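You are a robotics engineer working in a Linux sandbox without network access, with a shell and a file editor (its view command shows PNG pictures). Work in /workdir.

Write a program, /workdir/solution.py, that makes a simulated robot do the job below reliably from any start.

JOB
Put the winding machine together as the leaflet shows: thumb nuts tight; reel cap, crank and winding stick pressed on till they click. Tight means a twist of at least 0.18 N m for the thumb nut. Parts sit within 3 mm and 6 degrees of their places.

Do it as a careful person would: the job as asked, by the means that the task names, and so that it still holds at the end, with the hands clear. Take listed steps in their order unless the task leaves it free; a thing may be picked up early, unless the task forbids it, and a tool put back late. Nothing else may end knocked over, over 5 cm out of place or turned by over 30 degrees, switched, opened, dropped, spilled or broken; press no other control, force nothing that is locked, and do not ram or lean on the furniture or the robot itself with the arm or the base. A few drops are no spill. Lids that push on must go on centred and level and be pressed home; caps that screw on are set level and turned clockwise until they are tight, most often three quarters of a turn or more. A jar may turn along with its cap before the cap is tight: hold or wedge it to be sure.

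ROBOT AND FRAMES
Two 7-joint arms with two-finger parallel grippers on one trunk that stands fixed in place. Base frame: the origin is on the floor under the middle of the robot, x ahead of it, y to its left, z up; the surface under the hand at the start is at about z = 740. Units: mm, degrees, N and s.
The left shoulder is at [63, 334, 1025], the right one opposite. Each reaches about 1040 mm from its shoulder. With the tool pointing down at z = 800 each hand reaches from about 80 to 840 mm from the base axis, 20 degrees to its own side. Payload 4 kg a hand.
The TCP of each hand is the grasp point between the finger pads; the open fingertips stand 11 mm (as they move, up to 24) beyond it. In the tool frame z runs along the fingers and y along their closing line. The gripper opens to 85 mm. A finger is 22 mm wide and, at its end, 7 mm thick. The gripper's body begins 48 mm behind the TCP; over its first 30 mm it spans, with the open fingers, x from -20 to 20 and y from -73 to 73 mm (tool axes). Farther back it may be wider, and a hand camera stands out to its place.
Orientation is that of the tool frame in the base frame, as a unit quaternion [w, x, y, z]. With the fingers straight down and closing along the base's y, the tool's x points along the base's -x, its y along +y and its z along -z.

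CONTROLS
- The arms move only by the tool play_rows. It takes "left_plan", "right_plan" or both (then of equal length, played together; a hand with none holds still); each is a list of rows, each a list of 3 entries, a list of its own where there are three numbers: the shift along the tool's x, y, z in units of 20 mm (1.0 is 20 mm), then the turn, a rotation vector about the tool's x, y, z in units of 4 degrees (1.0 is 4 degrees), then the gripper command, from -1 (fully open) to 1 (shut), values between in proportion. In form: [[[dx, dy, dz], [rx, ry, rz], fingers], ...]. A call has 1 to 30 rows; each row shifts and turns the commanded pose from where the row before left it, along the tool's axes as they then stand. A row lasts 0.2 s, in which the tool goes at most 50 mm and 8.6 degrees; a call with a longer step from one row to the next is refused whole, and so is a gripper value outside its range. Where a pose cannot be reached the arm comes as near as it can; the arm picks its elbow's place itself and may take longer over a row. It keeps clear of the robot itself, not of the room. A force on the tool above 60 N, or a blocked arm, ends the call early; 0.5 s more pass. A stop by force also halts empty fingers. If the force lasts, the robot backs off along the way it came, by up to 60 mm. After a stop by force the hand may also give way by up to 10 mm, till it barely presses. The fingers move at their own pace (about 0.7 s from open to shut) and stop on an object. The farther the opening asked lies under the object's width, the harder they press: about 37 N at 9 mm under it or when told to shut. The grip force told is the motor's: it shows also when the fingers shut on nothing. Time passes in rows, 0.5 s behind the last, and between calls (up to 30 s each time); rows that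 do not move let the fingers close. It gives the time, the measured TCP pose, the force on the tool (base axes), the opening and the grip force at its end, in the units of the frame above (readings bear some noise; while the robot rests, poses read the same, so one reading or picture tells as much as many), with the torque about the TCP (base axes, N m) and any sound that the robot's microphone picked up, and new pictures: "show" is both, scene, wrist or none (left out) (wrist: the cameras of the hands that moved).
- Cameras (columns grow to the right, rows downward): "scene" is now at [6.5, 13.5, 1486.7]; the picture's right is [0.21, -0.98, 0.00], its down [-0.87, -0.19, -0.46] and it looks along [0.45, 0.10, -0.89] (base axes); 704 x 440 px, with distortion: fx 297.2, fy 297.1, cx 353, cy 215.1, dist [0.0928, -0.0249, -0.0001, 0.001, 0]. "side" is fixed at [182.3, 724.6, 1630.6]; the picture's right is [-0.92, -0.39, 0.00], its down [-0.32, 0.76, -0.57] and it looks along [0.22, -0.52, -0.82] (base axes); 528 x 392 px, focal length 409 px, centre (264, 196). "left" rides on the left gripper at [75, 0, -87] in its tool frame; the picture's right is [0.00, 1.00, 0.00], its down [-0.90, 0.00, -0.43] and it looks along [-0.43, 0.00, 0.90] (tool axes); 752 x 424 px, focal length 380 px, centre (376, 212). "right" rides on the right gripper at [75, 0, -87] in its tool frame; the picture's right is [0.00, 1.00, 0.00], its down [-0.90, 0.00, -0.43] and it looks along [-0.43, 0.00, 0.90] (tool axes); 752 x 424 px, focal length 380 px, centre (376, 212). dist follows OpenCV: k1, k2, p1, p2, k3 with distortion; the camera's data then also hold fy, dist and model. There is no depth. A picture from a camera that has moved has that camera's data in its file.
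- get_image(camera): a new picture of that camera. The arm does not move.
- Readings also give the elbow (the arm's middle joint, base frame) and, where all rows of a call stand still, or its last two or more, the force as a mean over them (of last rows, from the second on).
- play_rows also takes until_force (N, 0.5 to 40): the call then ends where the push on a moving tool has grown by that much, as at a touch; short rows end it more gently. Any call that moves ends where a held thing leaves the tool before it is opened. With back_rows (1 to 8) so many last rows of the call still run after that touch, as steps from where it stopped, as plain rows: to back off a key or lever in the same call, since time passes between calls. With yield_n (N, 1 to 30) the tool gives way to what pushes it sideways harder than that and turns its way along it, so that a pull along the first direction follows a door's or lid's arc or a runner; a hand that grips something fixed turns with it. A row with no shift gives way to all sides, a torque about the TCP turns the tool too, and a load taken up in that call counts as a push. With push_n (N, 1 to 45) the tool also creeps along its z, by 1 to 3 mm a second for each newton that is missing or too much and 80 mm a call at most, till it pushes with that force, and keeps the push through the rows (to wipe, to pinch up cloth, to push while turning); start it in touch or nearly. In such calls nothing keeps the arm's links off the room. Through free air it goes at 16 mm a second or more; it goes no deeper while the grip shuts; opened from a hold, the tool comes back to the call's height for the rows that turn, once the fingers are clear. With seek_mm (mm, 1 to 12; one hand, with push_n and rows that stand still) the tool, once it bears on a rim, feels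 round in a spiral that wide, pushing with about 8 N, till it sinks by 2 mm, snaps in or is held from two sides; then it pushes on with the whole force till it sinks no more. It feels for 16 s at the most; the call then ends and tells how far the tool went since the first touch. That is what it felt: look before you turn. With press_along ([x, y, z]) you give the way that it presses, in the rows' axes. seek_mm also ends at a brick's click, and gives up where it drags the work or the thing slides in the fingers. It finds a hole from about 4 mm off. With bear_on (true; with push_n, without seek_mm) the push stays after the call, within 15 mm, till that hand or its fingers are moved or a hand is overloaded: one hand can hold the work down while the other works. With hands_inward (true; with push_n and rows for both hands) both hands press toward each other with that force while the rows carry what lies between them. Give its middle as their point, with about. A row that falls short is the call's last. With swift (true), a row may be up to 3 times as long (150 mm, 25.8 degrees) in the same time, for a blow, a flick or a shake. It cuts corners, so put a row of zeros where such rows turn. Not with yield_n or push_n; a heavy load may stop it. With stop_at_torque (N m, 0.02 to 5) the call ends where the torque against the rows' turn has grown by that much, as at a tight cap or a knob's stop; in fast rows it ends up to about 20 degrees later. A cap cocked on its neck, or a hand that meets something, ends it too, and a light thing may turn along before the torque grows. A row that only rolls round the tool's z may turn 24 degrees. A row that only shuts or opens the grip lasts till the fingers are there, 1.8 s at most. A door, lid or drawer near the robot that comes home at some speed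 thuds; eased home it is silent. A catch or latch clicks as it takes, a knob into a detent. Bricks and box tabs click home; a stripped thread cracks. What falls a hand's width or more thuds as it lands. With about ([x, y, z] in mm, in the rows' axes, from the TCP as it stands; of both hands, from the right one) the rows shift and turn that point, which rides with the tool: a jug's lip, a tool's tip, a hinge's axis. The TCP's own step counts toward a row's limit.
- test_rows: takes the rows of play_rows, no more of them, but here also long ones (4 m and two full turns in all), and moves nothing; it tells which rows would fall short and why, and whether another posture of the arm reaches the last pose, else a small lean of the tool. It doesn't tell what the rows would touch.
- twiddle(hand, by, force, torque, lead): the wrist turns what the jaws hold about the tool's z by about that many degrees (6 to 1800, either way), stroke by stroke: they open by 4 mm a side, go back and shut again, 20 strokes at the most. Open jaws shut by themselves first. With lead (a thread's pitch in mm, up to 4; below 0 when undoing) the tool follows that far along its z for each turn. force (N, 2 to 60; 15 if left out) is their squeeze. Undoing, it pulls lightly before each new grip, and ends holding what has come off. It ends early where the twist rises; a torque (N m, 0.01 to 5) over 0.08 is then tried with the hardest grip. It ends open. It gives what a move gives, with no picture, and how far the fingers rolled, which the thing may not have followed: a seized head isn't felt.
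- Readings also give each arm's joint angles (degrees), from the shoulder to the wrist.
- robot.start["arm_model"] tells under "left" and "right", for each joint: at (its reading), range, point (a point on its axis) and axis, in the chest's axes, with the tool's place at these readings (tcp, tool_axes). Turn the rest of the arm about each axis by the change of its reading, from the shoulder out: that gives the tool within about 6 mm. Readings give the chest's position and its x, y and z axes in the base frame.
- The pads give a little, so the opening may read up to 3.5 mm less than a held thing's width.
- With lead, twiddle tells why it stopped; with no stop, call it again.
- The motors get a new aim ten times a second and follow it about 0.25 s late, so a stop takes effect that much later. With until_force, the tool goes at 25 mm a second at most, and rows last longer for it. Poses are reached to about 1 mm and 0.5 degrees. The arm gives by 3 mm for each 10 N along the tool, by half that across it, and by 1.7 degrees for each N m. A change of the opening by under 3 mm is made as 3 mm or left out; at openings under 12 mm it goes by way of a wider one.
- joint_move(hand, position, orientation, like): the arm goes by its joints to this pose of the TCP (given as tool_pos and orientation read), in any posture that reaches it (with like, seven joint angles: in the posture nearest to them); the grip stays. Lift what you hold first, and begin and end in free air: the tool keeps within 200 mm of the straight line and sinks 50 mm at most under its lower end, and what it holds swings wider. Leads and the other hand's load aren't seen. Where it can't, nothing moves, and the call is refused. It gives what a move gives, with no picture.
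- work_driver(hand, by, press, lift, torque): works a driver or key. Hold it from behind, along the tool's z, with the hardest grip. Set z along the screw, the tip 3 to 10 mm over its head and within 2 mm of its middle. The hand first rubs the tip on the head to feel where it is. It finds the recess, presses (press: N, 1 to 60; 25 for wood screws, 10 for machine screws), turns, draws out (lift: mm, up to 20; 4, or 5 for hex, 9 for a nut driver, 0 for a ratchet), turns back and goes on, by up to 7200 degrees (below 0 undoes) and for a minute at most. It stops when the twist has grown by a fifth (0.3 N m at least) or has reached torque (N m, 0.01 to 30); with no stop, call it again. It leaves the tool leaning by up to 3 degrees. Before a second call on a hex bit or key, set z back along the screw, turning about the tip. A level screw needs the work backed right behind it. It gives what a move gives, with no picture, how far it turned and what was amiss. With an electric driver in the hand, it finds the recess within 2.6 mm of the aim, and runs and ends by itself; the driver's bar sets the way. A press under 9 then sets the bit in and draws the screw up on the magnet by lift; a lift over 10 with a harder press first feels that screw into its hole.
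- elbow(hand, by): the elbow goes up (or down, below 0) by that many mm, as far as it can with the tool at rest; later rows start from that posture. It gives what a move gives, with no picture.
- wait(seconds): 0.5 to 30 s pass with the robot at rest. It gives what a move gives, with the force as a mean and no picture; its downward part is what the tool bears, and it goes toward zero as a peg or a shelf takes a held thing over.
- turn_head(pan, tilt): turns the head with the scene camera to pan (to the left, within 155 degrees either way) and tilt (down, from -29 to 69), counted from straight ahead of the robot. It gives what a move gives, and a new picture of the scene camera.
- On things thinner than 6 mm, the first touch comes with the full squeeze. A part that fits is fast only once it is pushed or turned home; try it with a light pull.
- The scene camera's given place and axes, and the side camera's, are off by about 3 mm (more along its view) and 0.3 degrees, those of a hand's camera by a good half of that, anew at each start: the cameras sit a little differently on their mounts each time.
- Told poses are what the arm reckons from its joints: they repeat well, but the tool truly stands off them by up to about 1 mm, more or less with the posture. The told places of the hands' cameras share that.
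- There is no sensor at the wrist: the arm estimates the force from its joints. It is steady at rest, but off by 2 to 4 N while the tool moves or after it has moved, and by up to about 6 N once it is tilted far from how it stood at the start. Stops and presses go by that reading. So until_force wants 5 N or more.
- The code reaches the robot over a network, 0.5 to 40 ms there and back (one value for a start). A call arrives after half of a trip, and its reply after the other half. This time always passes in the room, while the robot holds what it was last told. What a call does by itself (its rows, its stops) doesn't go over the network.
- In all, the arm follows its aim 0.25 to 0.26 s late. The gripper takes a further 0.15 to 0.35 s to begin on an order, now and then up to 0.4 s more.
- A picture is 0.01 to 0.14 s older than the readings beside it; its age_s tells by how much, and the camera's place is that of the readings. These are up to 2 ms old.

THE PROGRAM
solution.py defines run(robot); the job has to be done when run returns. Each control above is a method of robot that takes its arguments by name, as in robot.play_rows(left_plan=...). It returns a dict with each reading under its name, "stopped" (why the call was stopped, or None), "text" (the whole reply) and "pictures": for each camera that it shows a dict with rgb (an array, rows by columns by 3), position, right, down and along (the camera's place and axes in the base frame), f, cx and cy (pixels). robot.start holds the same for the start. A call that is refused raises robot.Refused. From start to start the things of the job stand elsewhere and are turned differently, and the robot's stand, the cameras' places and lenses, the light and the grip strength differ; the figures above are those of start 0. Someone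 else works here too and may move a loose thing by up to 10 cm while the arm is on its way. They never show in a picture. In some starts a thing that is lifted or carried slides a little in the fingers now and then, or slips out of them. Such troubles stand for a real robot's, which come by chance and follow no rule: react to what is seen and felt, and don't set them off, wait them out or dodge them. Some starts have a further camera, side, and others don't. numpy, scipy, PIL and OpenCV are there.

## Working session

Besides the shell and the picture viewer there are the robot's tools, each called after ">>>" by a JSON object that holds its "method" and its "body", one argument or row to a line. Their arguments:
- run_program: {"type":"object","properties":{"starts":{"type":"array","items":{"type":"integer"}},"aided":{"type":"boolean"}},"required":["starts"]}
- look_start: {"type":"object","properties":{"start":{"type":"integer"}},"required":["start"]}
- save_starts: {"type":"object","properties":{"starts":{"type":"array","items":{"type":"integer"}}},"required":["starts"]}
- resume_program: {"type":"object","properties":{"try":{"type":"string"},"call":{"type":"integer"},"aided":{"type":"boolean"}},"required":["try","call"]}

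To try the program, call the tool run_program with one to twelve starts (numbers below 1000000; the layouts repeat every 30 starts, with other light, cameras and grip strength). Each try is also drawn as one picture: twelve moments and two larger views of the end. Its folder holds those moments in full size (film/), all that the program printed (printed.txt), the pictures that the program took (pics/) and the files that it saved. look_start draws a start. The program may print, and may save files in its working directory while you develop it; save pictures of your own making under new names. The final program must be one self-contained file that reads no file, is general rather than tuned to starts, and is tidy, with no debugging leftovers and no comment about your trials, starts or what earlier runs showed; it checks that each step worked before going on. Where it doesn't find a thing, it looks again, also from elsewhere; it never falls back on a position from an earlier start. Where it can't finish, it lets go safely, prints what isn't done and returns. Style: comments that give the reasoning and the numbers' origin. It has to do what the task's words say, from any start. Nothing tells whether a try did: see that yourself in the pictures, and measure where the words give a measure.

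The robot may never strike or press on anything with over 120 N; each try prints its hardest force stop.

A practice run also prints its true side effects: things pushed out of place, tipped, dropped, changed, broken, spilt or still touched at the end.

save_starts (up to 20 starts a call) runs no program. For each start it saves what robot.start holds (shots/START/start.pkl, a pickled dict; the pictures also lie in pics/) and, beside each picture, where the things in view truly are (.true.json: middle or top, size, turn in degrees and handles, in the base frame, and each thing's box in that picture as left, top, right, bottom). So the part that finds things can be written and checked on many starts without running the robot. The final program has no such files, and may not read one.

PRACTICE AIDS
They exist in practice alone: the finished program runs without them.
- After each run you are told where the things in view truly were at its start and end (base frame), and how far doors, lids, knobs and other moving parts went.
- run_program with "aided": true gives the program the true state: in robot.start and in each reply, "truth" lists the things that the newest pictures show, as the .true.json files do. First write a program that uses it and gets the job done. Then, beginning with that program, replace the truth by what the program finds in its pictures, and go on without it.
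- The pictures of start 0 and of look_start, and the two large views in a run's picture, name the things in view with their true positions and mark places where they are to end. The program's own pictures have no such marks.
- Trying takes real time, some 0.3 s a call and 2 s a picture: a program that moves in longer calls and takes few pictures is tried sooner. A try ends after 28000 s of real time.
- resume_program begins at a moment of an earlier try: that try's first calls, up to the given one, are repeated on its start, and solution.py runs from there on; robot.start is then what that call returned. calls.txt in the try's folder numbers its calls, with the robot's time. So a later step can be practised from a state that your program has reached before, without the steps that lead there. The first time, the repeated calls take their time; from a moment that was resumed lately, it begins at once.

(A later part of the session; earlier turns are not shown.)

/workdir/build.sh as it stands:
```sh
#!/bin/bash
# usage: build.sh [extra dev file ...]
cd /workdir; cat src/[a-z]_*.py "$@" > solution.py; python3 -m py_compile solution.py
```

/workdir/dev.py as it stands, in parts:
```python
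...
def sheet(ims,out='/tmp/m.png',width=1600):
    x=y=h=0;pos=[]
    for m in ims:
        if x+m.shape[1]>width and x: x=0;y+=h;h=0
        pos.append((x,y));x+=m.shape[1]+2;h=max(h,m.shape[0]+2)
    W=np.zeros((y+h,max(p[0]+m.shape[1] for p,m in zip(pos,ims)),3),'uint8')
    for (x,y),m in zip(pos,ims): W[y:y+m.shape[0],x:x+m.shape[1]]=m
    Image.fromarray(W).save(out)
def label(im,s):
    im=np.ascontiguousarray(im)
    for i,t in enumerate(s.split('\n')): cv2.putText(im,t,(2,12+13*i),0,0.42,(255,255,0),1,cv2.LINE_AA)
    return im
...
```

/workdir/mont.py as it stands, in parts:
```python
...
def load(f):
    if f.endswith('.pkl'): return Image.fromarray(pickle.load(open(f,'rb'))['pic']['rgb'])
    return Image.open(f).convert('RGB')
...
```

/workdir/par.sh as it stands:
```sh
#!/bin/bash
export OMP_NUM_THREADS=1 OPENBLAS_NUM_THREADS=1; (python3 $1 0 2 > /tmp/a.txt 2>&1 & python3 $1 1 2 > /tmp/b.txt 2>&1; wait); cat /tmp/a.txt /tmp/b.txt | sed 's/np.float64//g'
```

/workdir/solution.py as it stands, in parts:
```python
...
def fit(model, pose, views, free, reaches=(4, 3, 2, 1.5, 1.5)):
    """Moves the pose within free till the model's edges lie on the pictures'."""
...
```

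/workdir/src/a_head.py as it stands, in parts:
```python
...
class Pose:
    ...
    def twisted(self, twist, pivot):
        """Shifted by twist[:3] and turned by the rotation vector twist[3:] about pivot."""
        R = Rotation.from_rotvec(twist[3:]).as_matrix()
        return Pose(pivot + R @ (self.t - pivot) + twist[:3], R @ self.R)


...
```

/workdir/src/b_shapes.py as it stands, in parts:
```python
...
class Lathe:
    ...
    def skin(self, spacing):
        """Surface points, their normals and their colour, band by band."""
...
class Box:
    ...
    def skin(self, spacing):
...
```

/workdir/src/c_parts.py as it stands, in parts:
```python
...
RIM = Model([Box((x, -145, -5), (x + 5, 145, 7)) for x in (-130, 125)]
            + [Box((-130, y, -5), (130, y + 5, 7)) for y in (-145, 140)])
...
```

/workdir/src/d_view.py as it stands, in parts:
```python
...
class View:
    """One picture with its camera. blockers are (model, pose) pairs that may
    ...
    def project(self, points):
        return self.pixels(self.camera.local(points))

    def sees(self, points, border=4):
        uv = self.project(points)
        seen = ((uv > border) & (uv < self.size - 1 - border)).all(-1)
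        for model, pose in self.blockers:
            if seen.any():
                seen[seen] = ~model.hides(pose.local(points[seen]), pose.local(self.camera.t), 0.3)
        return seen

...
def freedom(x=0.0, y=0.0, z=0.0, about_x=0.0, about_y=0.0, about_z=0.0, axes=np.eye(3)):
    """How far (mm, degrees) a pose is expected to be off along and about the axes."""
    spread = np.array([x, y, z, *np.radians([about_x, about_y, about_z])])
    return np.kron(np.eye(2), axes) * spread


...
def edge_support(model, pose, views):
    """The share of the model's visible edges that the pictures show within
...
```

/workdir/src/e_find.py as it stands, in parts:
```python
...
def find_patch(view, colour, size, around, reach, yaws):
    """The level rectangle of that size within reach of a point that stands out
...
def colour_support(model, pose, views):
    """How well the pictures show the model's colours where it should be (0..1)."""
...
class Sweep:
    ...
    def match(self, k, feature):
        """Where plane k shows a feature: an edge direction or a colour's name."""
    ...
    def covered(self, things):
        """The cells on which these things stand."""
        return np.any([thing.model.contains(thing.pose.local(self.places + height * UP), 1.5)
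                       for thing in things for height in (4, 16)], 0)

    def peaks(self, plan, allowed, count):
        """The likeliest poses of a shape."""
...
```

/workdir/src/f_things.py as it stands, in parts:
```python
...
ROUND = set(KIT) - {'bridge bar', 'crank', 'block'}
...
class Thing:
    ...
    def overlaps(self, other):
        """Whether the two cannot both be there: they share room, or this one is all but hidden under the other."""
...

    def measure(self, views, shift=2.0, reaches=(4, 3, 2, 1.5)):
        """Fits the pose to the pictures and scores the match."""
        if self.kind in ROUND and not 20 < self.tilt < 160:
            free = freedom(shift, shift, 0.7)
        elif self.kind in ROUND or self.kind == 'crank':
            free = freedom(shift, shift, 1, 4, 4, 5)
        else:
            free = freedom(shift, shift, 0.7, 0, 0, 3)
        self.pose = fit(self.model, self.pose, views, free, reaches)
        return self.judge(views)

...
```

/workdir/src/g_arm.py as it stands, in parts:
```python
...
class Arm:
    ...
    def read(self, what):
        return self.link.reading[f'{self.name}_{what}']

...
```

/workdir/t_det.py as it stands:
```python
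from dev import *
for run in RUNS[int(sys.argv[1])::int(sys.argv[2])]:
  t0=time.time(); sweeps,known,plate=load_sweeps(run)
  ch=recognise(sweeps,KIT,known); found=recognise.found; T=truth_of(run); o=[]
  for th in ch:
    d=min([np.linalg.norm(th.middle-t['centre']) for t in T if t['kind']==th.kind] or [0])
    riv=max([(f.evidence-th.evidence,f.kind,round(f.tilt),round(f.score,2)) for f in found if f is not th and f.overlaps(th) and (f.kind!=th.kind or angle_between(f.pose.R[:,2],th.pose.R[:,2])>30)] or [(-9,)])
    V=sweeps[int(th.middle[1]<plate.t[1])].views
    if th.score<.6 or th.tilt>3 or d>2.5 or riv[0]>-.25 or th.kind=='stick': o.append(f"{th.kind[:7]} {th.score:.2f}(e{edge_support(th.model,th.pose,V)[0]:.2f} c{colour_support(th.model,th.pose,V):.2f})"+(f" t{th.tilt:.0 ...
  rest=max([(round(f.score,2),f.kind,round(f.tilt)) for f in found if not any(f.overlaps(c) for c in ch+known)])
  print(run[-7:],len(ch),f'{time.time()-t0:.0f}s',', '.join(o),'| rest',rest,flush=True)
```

View /tmp/m.png

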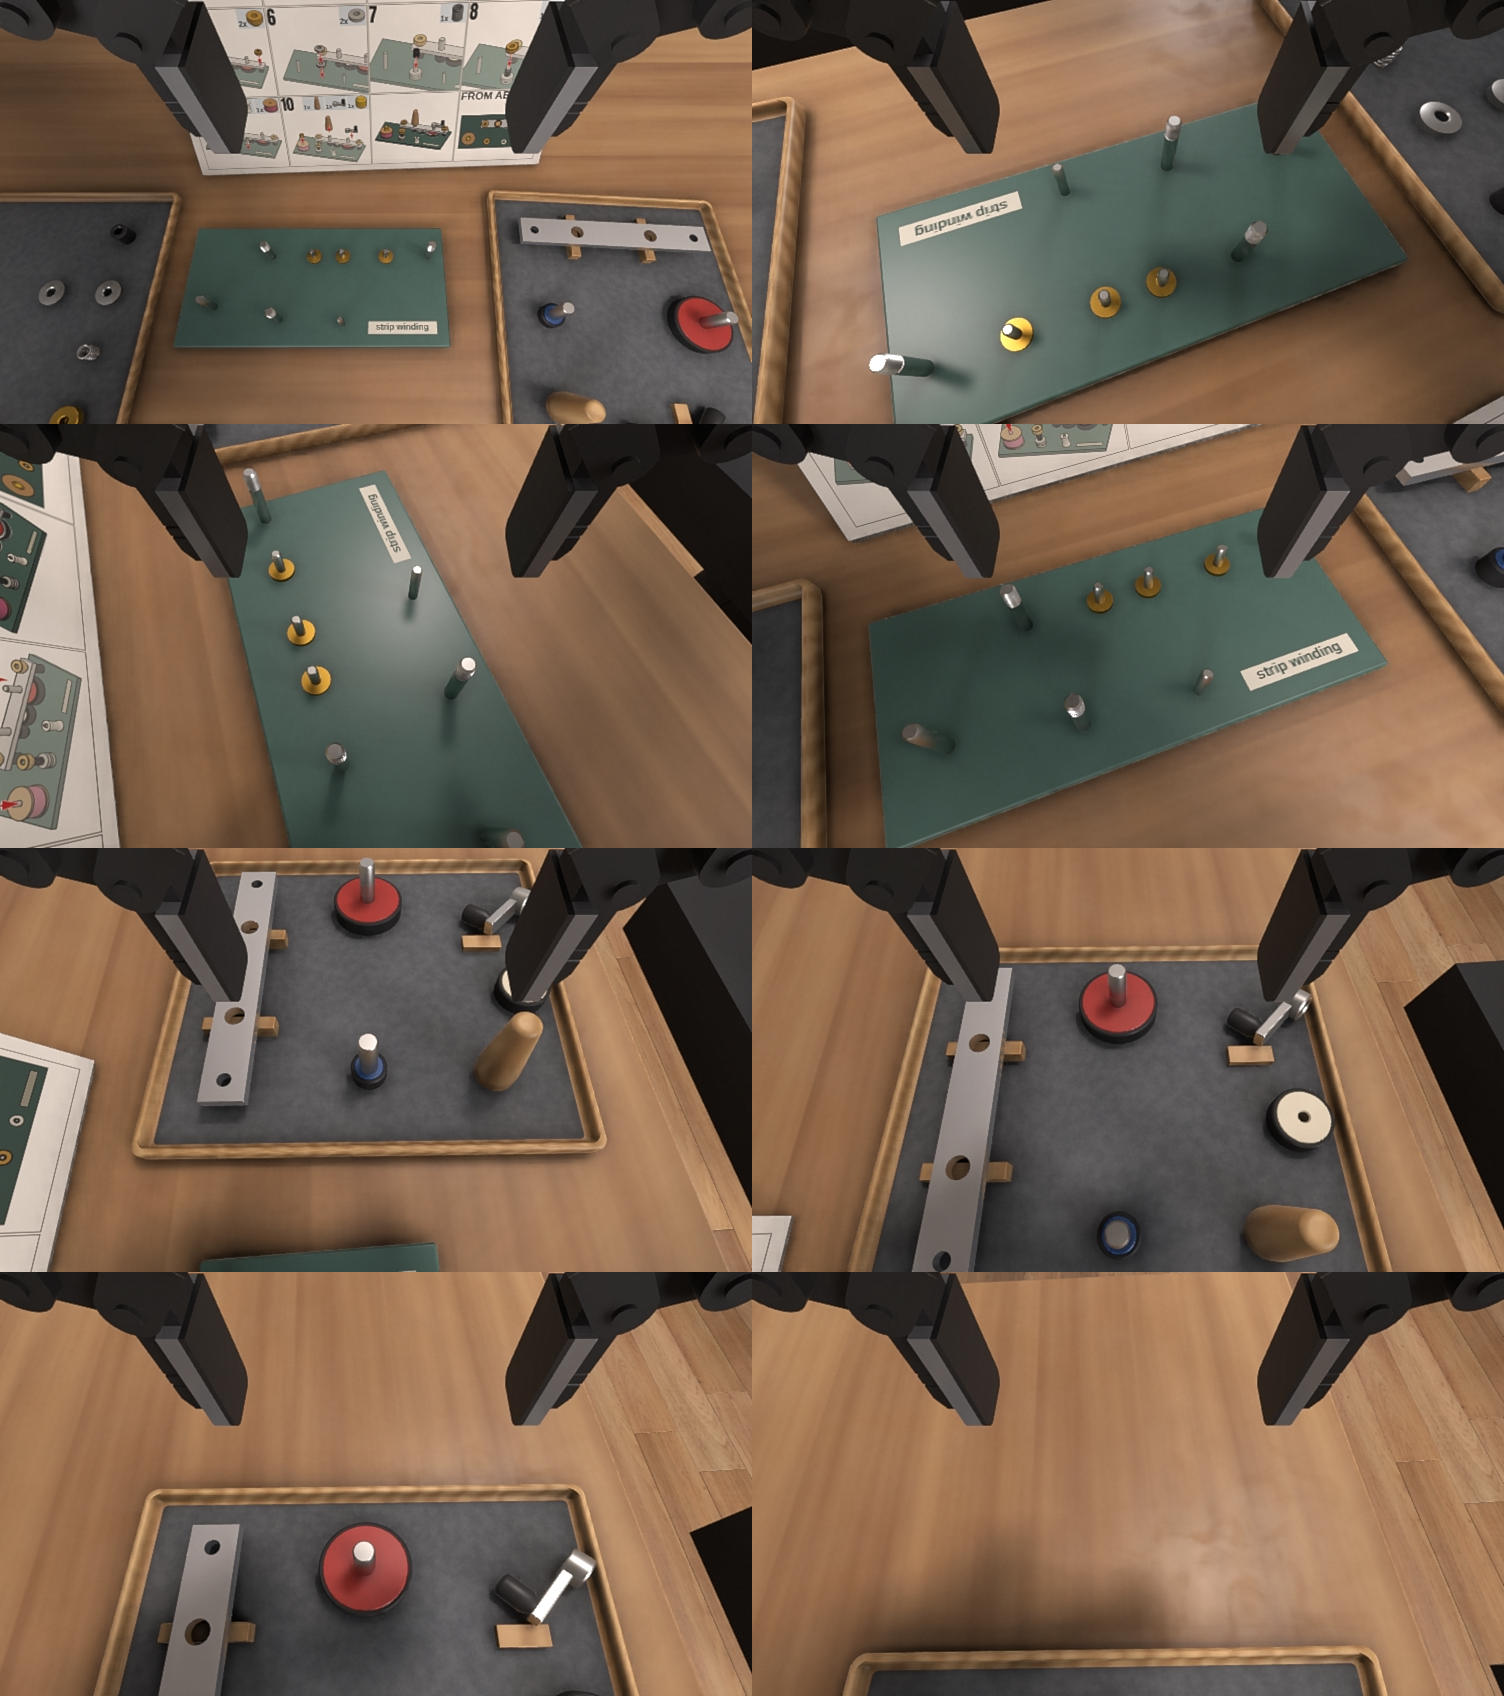

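```bash
cd /workdir && python3 - <<'E'
import re
p='src/f_things.py'; s=open(p).read()
a=s.index("    def measure(self"); 
s=s[:a]+'''    def measure(self, views, shift=2.0, reaches=(4, 3, 2, 1.5), askew=False):
        """Fits the pose to the pictures and scores the match."""
        if askew or self.kind == 'crank' or 8 < self.tilt < 172:
            free = freedom(shift, shift, 1, 4, 4, 5)
        else:
            free = freedom(shift, shift, 0.7, 0, 0, 0 if self.kind in ROUND else 3)
        self.pose = fit(self.model, self.pose, views, free, reaches)
        return self.judge(views)

    def judge(self, views):
        """Edges and colours must both match, and in more than one picture: wood
        grain and shadows can mimic a part from a single side. A large shape
        that matches is better evidence than a small one, which may be a piece
        of another."""
        shown = sum(view.sees(self.pose(self.model.skin[::5])).mean() for view in views)
        self.score = (edge_support(self.model, self.pose, views)[0] * min(1.0, shown / 1.5)
                      * colour_support(self.model, self.pose, views) ** 0.3)
        self.evidence = (self.score - 0.3) * len(self.model.skin) ** 0.25
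        return self

    def polish(self, views, rounds=20):
        """A part that leans on something rests in none of the expected ways,
        and its fit sticks at a near miss. So fit again from poses round about."""
        for jolt in np.random.default_rng(0).normal(size=(rounds, 6)):
            trial = Thing(self.kind, self.pose.twisted(freedom(2, 2, 1.5, 7, 7, 7) @ jolt, self.middle))
            if trial.measure(views, askew=True).score > self.score + 0.01:
                self.pose, self.score, self.evidence = trial.pose, trial.score, trial.evidence
        return self


def recognise(sweeps, wanted, known):
    """The parts that the sweeps show, at most as many of each kind as wanted.
    Kinds not found clearly at first are sought more widely among the rest."""
    found, chosen = [], []
    for breadth in (1, 8):
        sure = [thing for thing in chosen if thing.score > 0.55]
        for kind, count in (wanted - Counter(thing.kind for thing in sure)).items():
            tried = []
            for sweep in sweeps:
                allowed = ~sweep.covered(known + sure)
                tried += [(Thing(kind, pose).measure(sweep.views), sweep.views)
                          for plan in ways_to_rest(kind) for pose in sweep.peaks(plan, allowed, count + breadth)]
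            tried = sorted((pair for pair in tried if not any(pair[0].overlaps(other) for other in known + sure)),
                           key=lambda pair: -pair[0].score)
            for thing, views in tried[:3] if breadth > 1 or kind == 'crank' else ():
                if thing.score > 0.2 and (thing.score < 0.5 or thing.tilt > 20):
                    thing.polish(views)
            found += [thing for thing, _ in tried]
        chosen = []
        for thing in sorted(found, key=lambda thing: -thing.evidence):
            if (thing.score > 0.42 and sum(other.kind == thing.kind for other in chosen) < wanted[thing.kind]
                    and not any(thing.overlaps(other) for other in chosen)):
                chosen.append(thing)
    recognise.found = found
    return chosen
'''
open(p,'w').write(s)
E
time ./par.sh t_det.py
```

```text
_start1 18 37s stick 0.80(e0.90 c0.66), crank 0.63(e0.74 c0.59) t90, cap 0.53(e0.90 c0.66) RIV-0.21('cap', 178, (0.47)) | rest ((0.34), 'spring', 81)
_start8 18 33s stick 0.66(e0.82 c0.47), crank 0.61(e0.72 c0.58) t91, roller 0.65(e0.75 c0.62) t89, spindle 0.59(e0.71 c0.53), block 0.56(e0.74 c0.40) | rest ((0.39), 'sleeve', 91)
start36 18 43s stick 0.70(e0.82 c0.59), crank 0.59(e0.73 c0.47) t91, sleeve 0.59(e0.63 c0.79), thumb n 0.48(e0.79 c0.75) RIV-0.14('thumb nut', 34, (0.45)) | rest ((0.3), 'disc', 94)
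start42 18 38s stick 0.76(e0.88 c0.61), crank 0.65(e0.73 c0.66) t101, thumb n 0.61(e0.72 c0.56) RIV-0.15('thumb nut', 37, (0.57)), sleeve 0.52(e0.72 c0.67) | rest ((0.36), 'sleeve', 90)
start48 18 40s stick 0.73(e0.86 c0.59), crank 0.57(e0.75 c0.39) t89, thumb n 0.59(e0.69 c0.61), thumb n 0.59(e0.70 c0.56), roller 0.53(e0.66 c0.47) | rest ((0.36), 'sleeve', 104)
start54 17 30s stick 0.71(e0.85 c0.55) | rest ((0.35), 'block', 14)
_start5 18 37s stick 0.73(e0.87 c0.55), crank 0.66(e0.76 c0.62) t90, cap 0.65(e0.76 c0.61) RIV-0.20('cap', 180, (0.6)), thumb n 0.60(e0.70 c0.58), thumb n 0.58(e0.67 c0.64), sleeve 0.50(e0.80 c0.73) ERR3 | rest ((0.44), 'sleeve', 84)
start33 18 33s stick 0.72(e0.84 c0.60), crank 0.65(e0.76 c0.60) t89, roller 0.70(e0.82 c0.58) t90, sleeve 0.59(e0.80 c0.36) | rest ((0.3), 'drive wheel', 122)
start40 18 33s stick 0.73(e0.86 c0.59), crank 0.60(e0.74 c0.50) t90 | rest ((0.48), 'disc', 91)
start47 18 36s stick 0.72(e0.84 c0.59), crank 0.60(e0.67 c0.68) t99, thumb n 0.60(e0.72 c0.53), thumb n 0.59(e0.69 c0.60) | rest ((0.44), 'block', 11)
start53 17 30s stick 0.75(e0.87 c0.60), thumb n 0.57(e0.65 c0.66), disc 0.58(e0.62 c0.77) | rest ((0.34), 'sleeve', 100)
real	3m41.769s
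user	6m27.818s
sys	0m2.226s
```

```bash
cd /workdir
cat > t_leaf.py <<'E'
from dev import *
# leaflet = white sheet: fit bottom line (z=740) and lean from scene + side pictures
out=[]
for s in range(30):
    st=pickle.load(open(f'shots/{s}/start.pkl','rb')); P=st['pictures']
    sc=View(P['scene']); plate,c=find_patch(sc,greenness,(280,130),(560,0,750),350,range(-120,-59,3))
    if s in (0,1,5,7,12,20) :
        ims=[]
        for n in ('scene','side'):
            if n not in P: continue
            v=View(P[n]); im=np.ascontiguousarray(P[n]['rgb']).copy()
            for (vv,z,col) in ((120,-10,(255,0,0)),(135,60,(0,255,0)),(150,120,(0,255,255)),(165,180,(255,0,255)),(180,240,(255,255,0))):
                uv=v.project(plate([(u,vv,z) for u in np.linspace(-200,200,21)]))
                for p in uv: cv2.circle(im,tuple(int(x) for x in p),1,col,-1)
            c=v.project(plate((0,130,60))).astype(int); x0=max(c[0]-170,0); y0=max(c[1]-120,0)
            out.append(label(im[y0:y0+240,x0:x0+340],f'{s} {n}'))
sheet(out,width=1400)
E
python3 t_leaf.py
```

```text
(no output)
```

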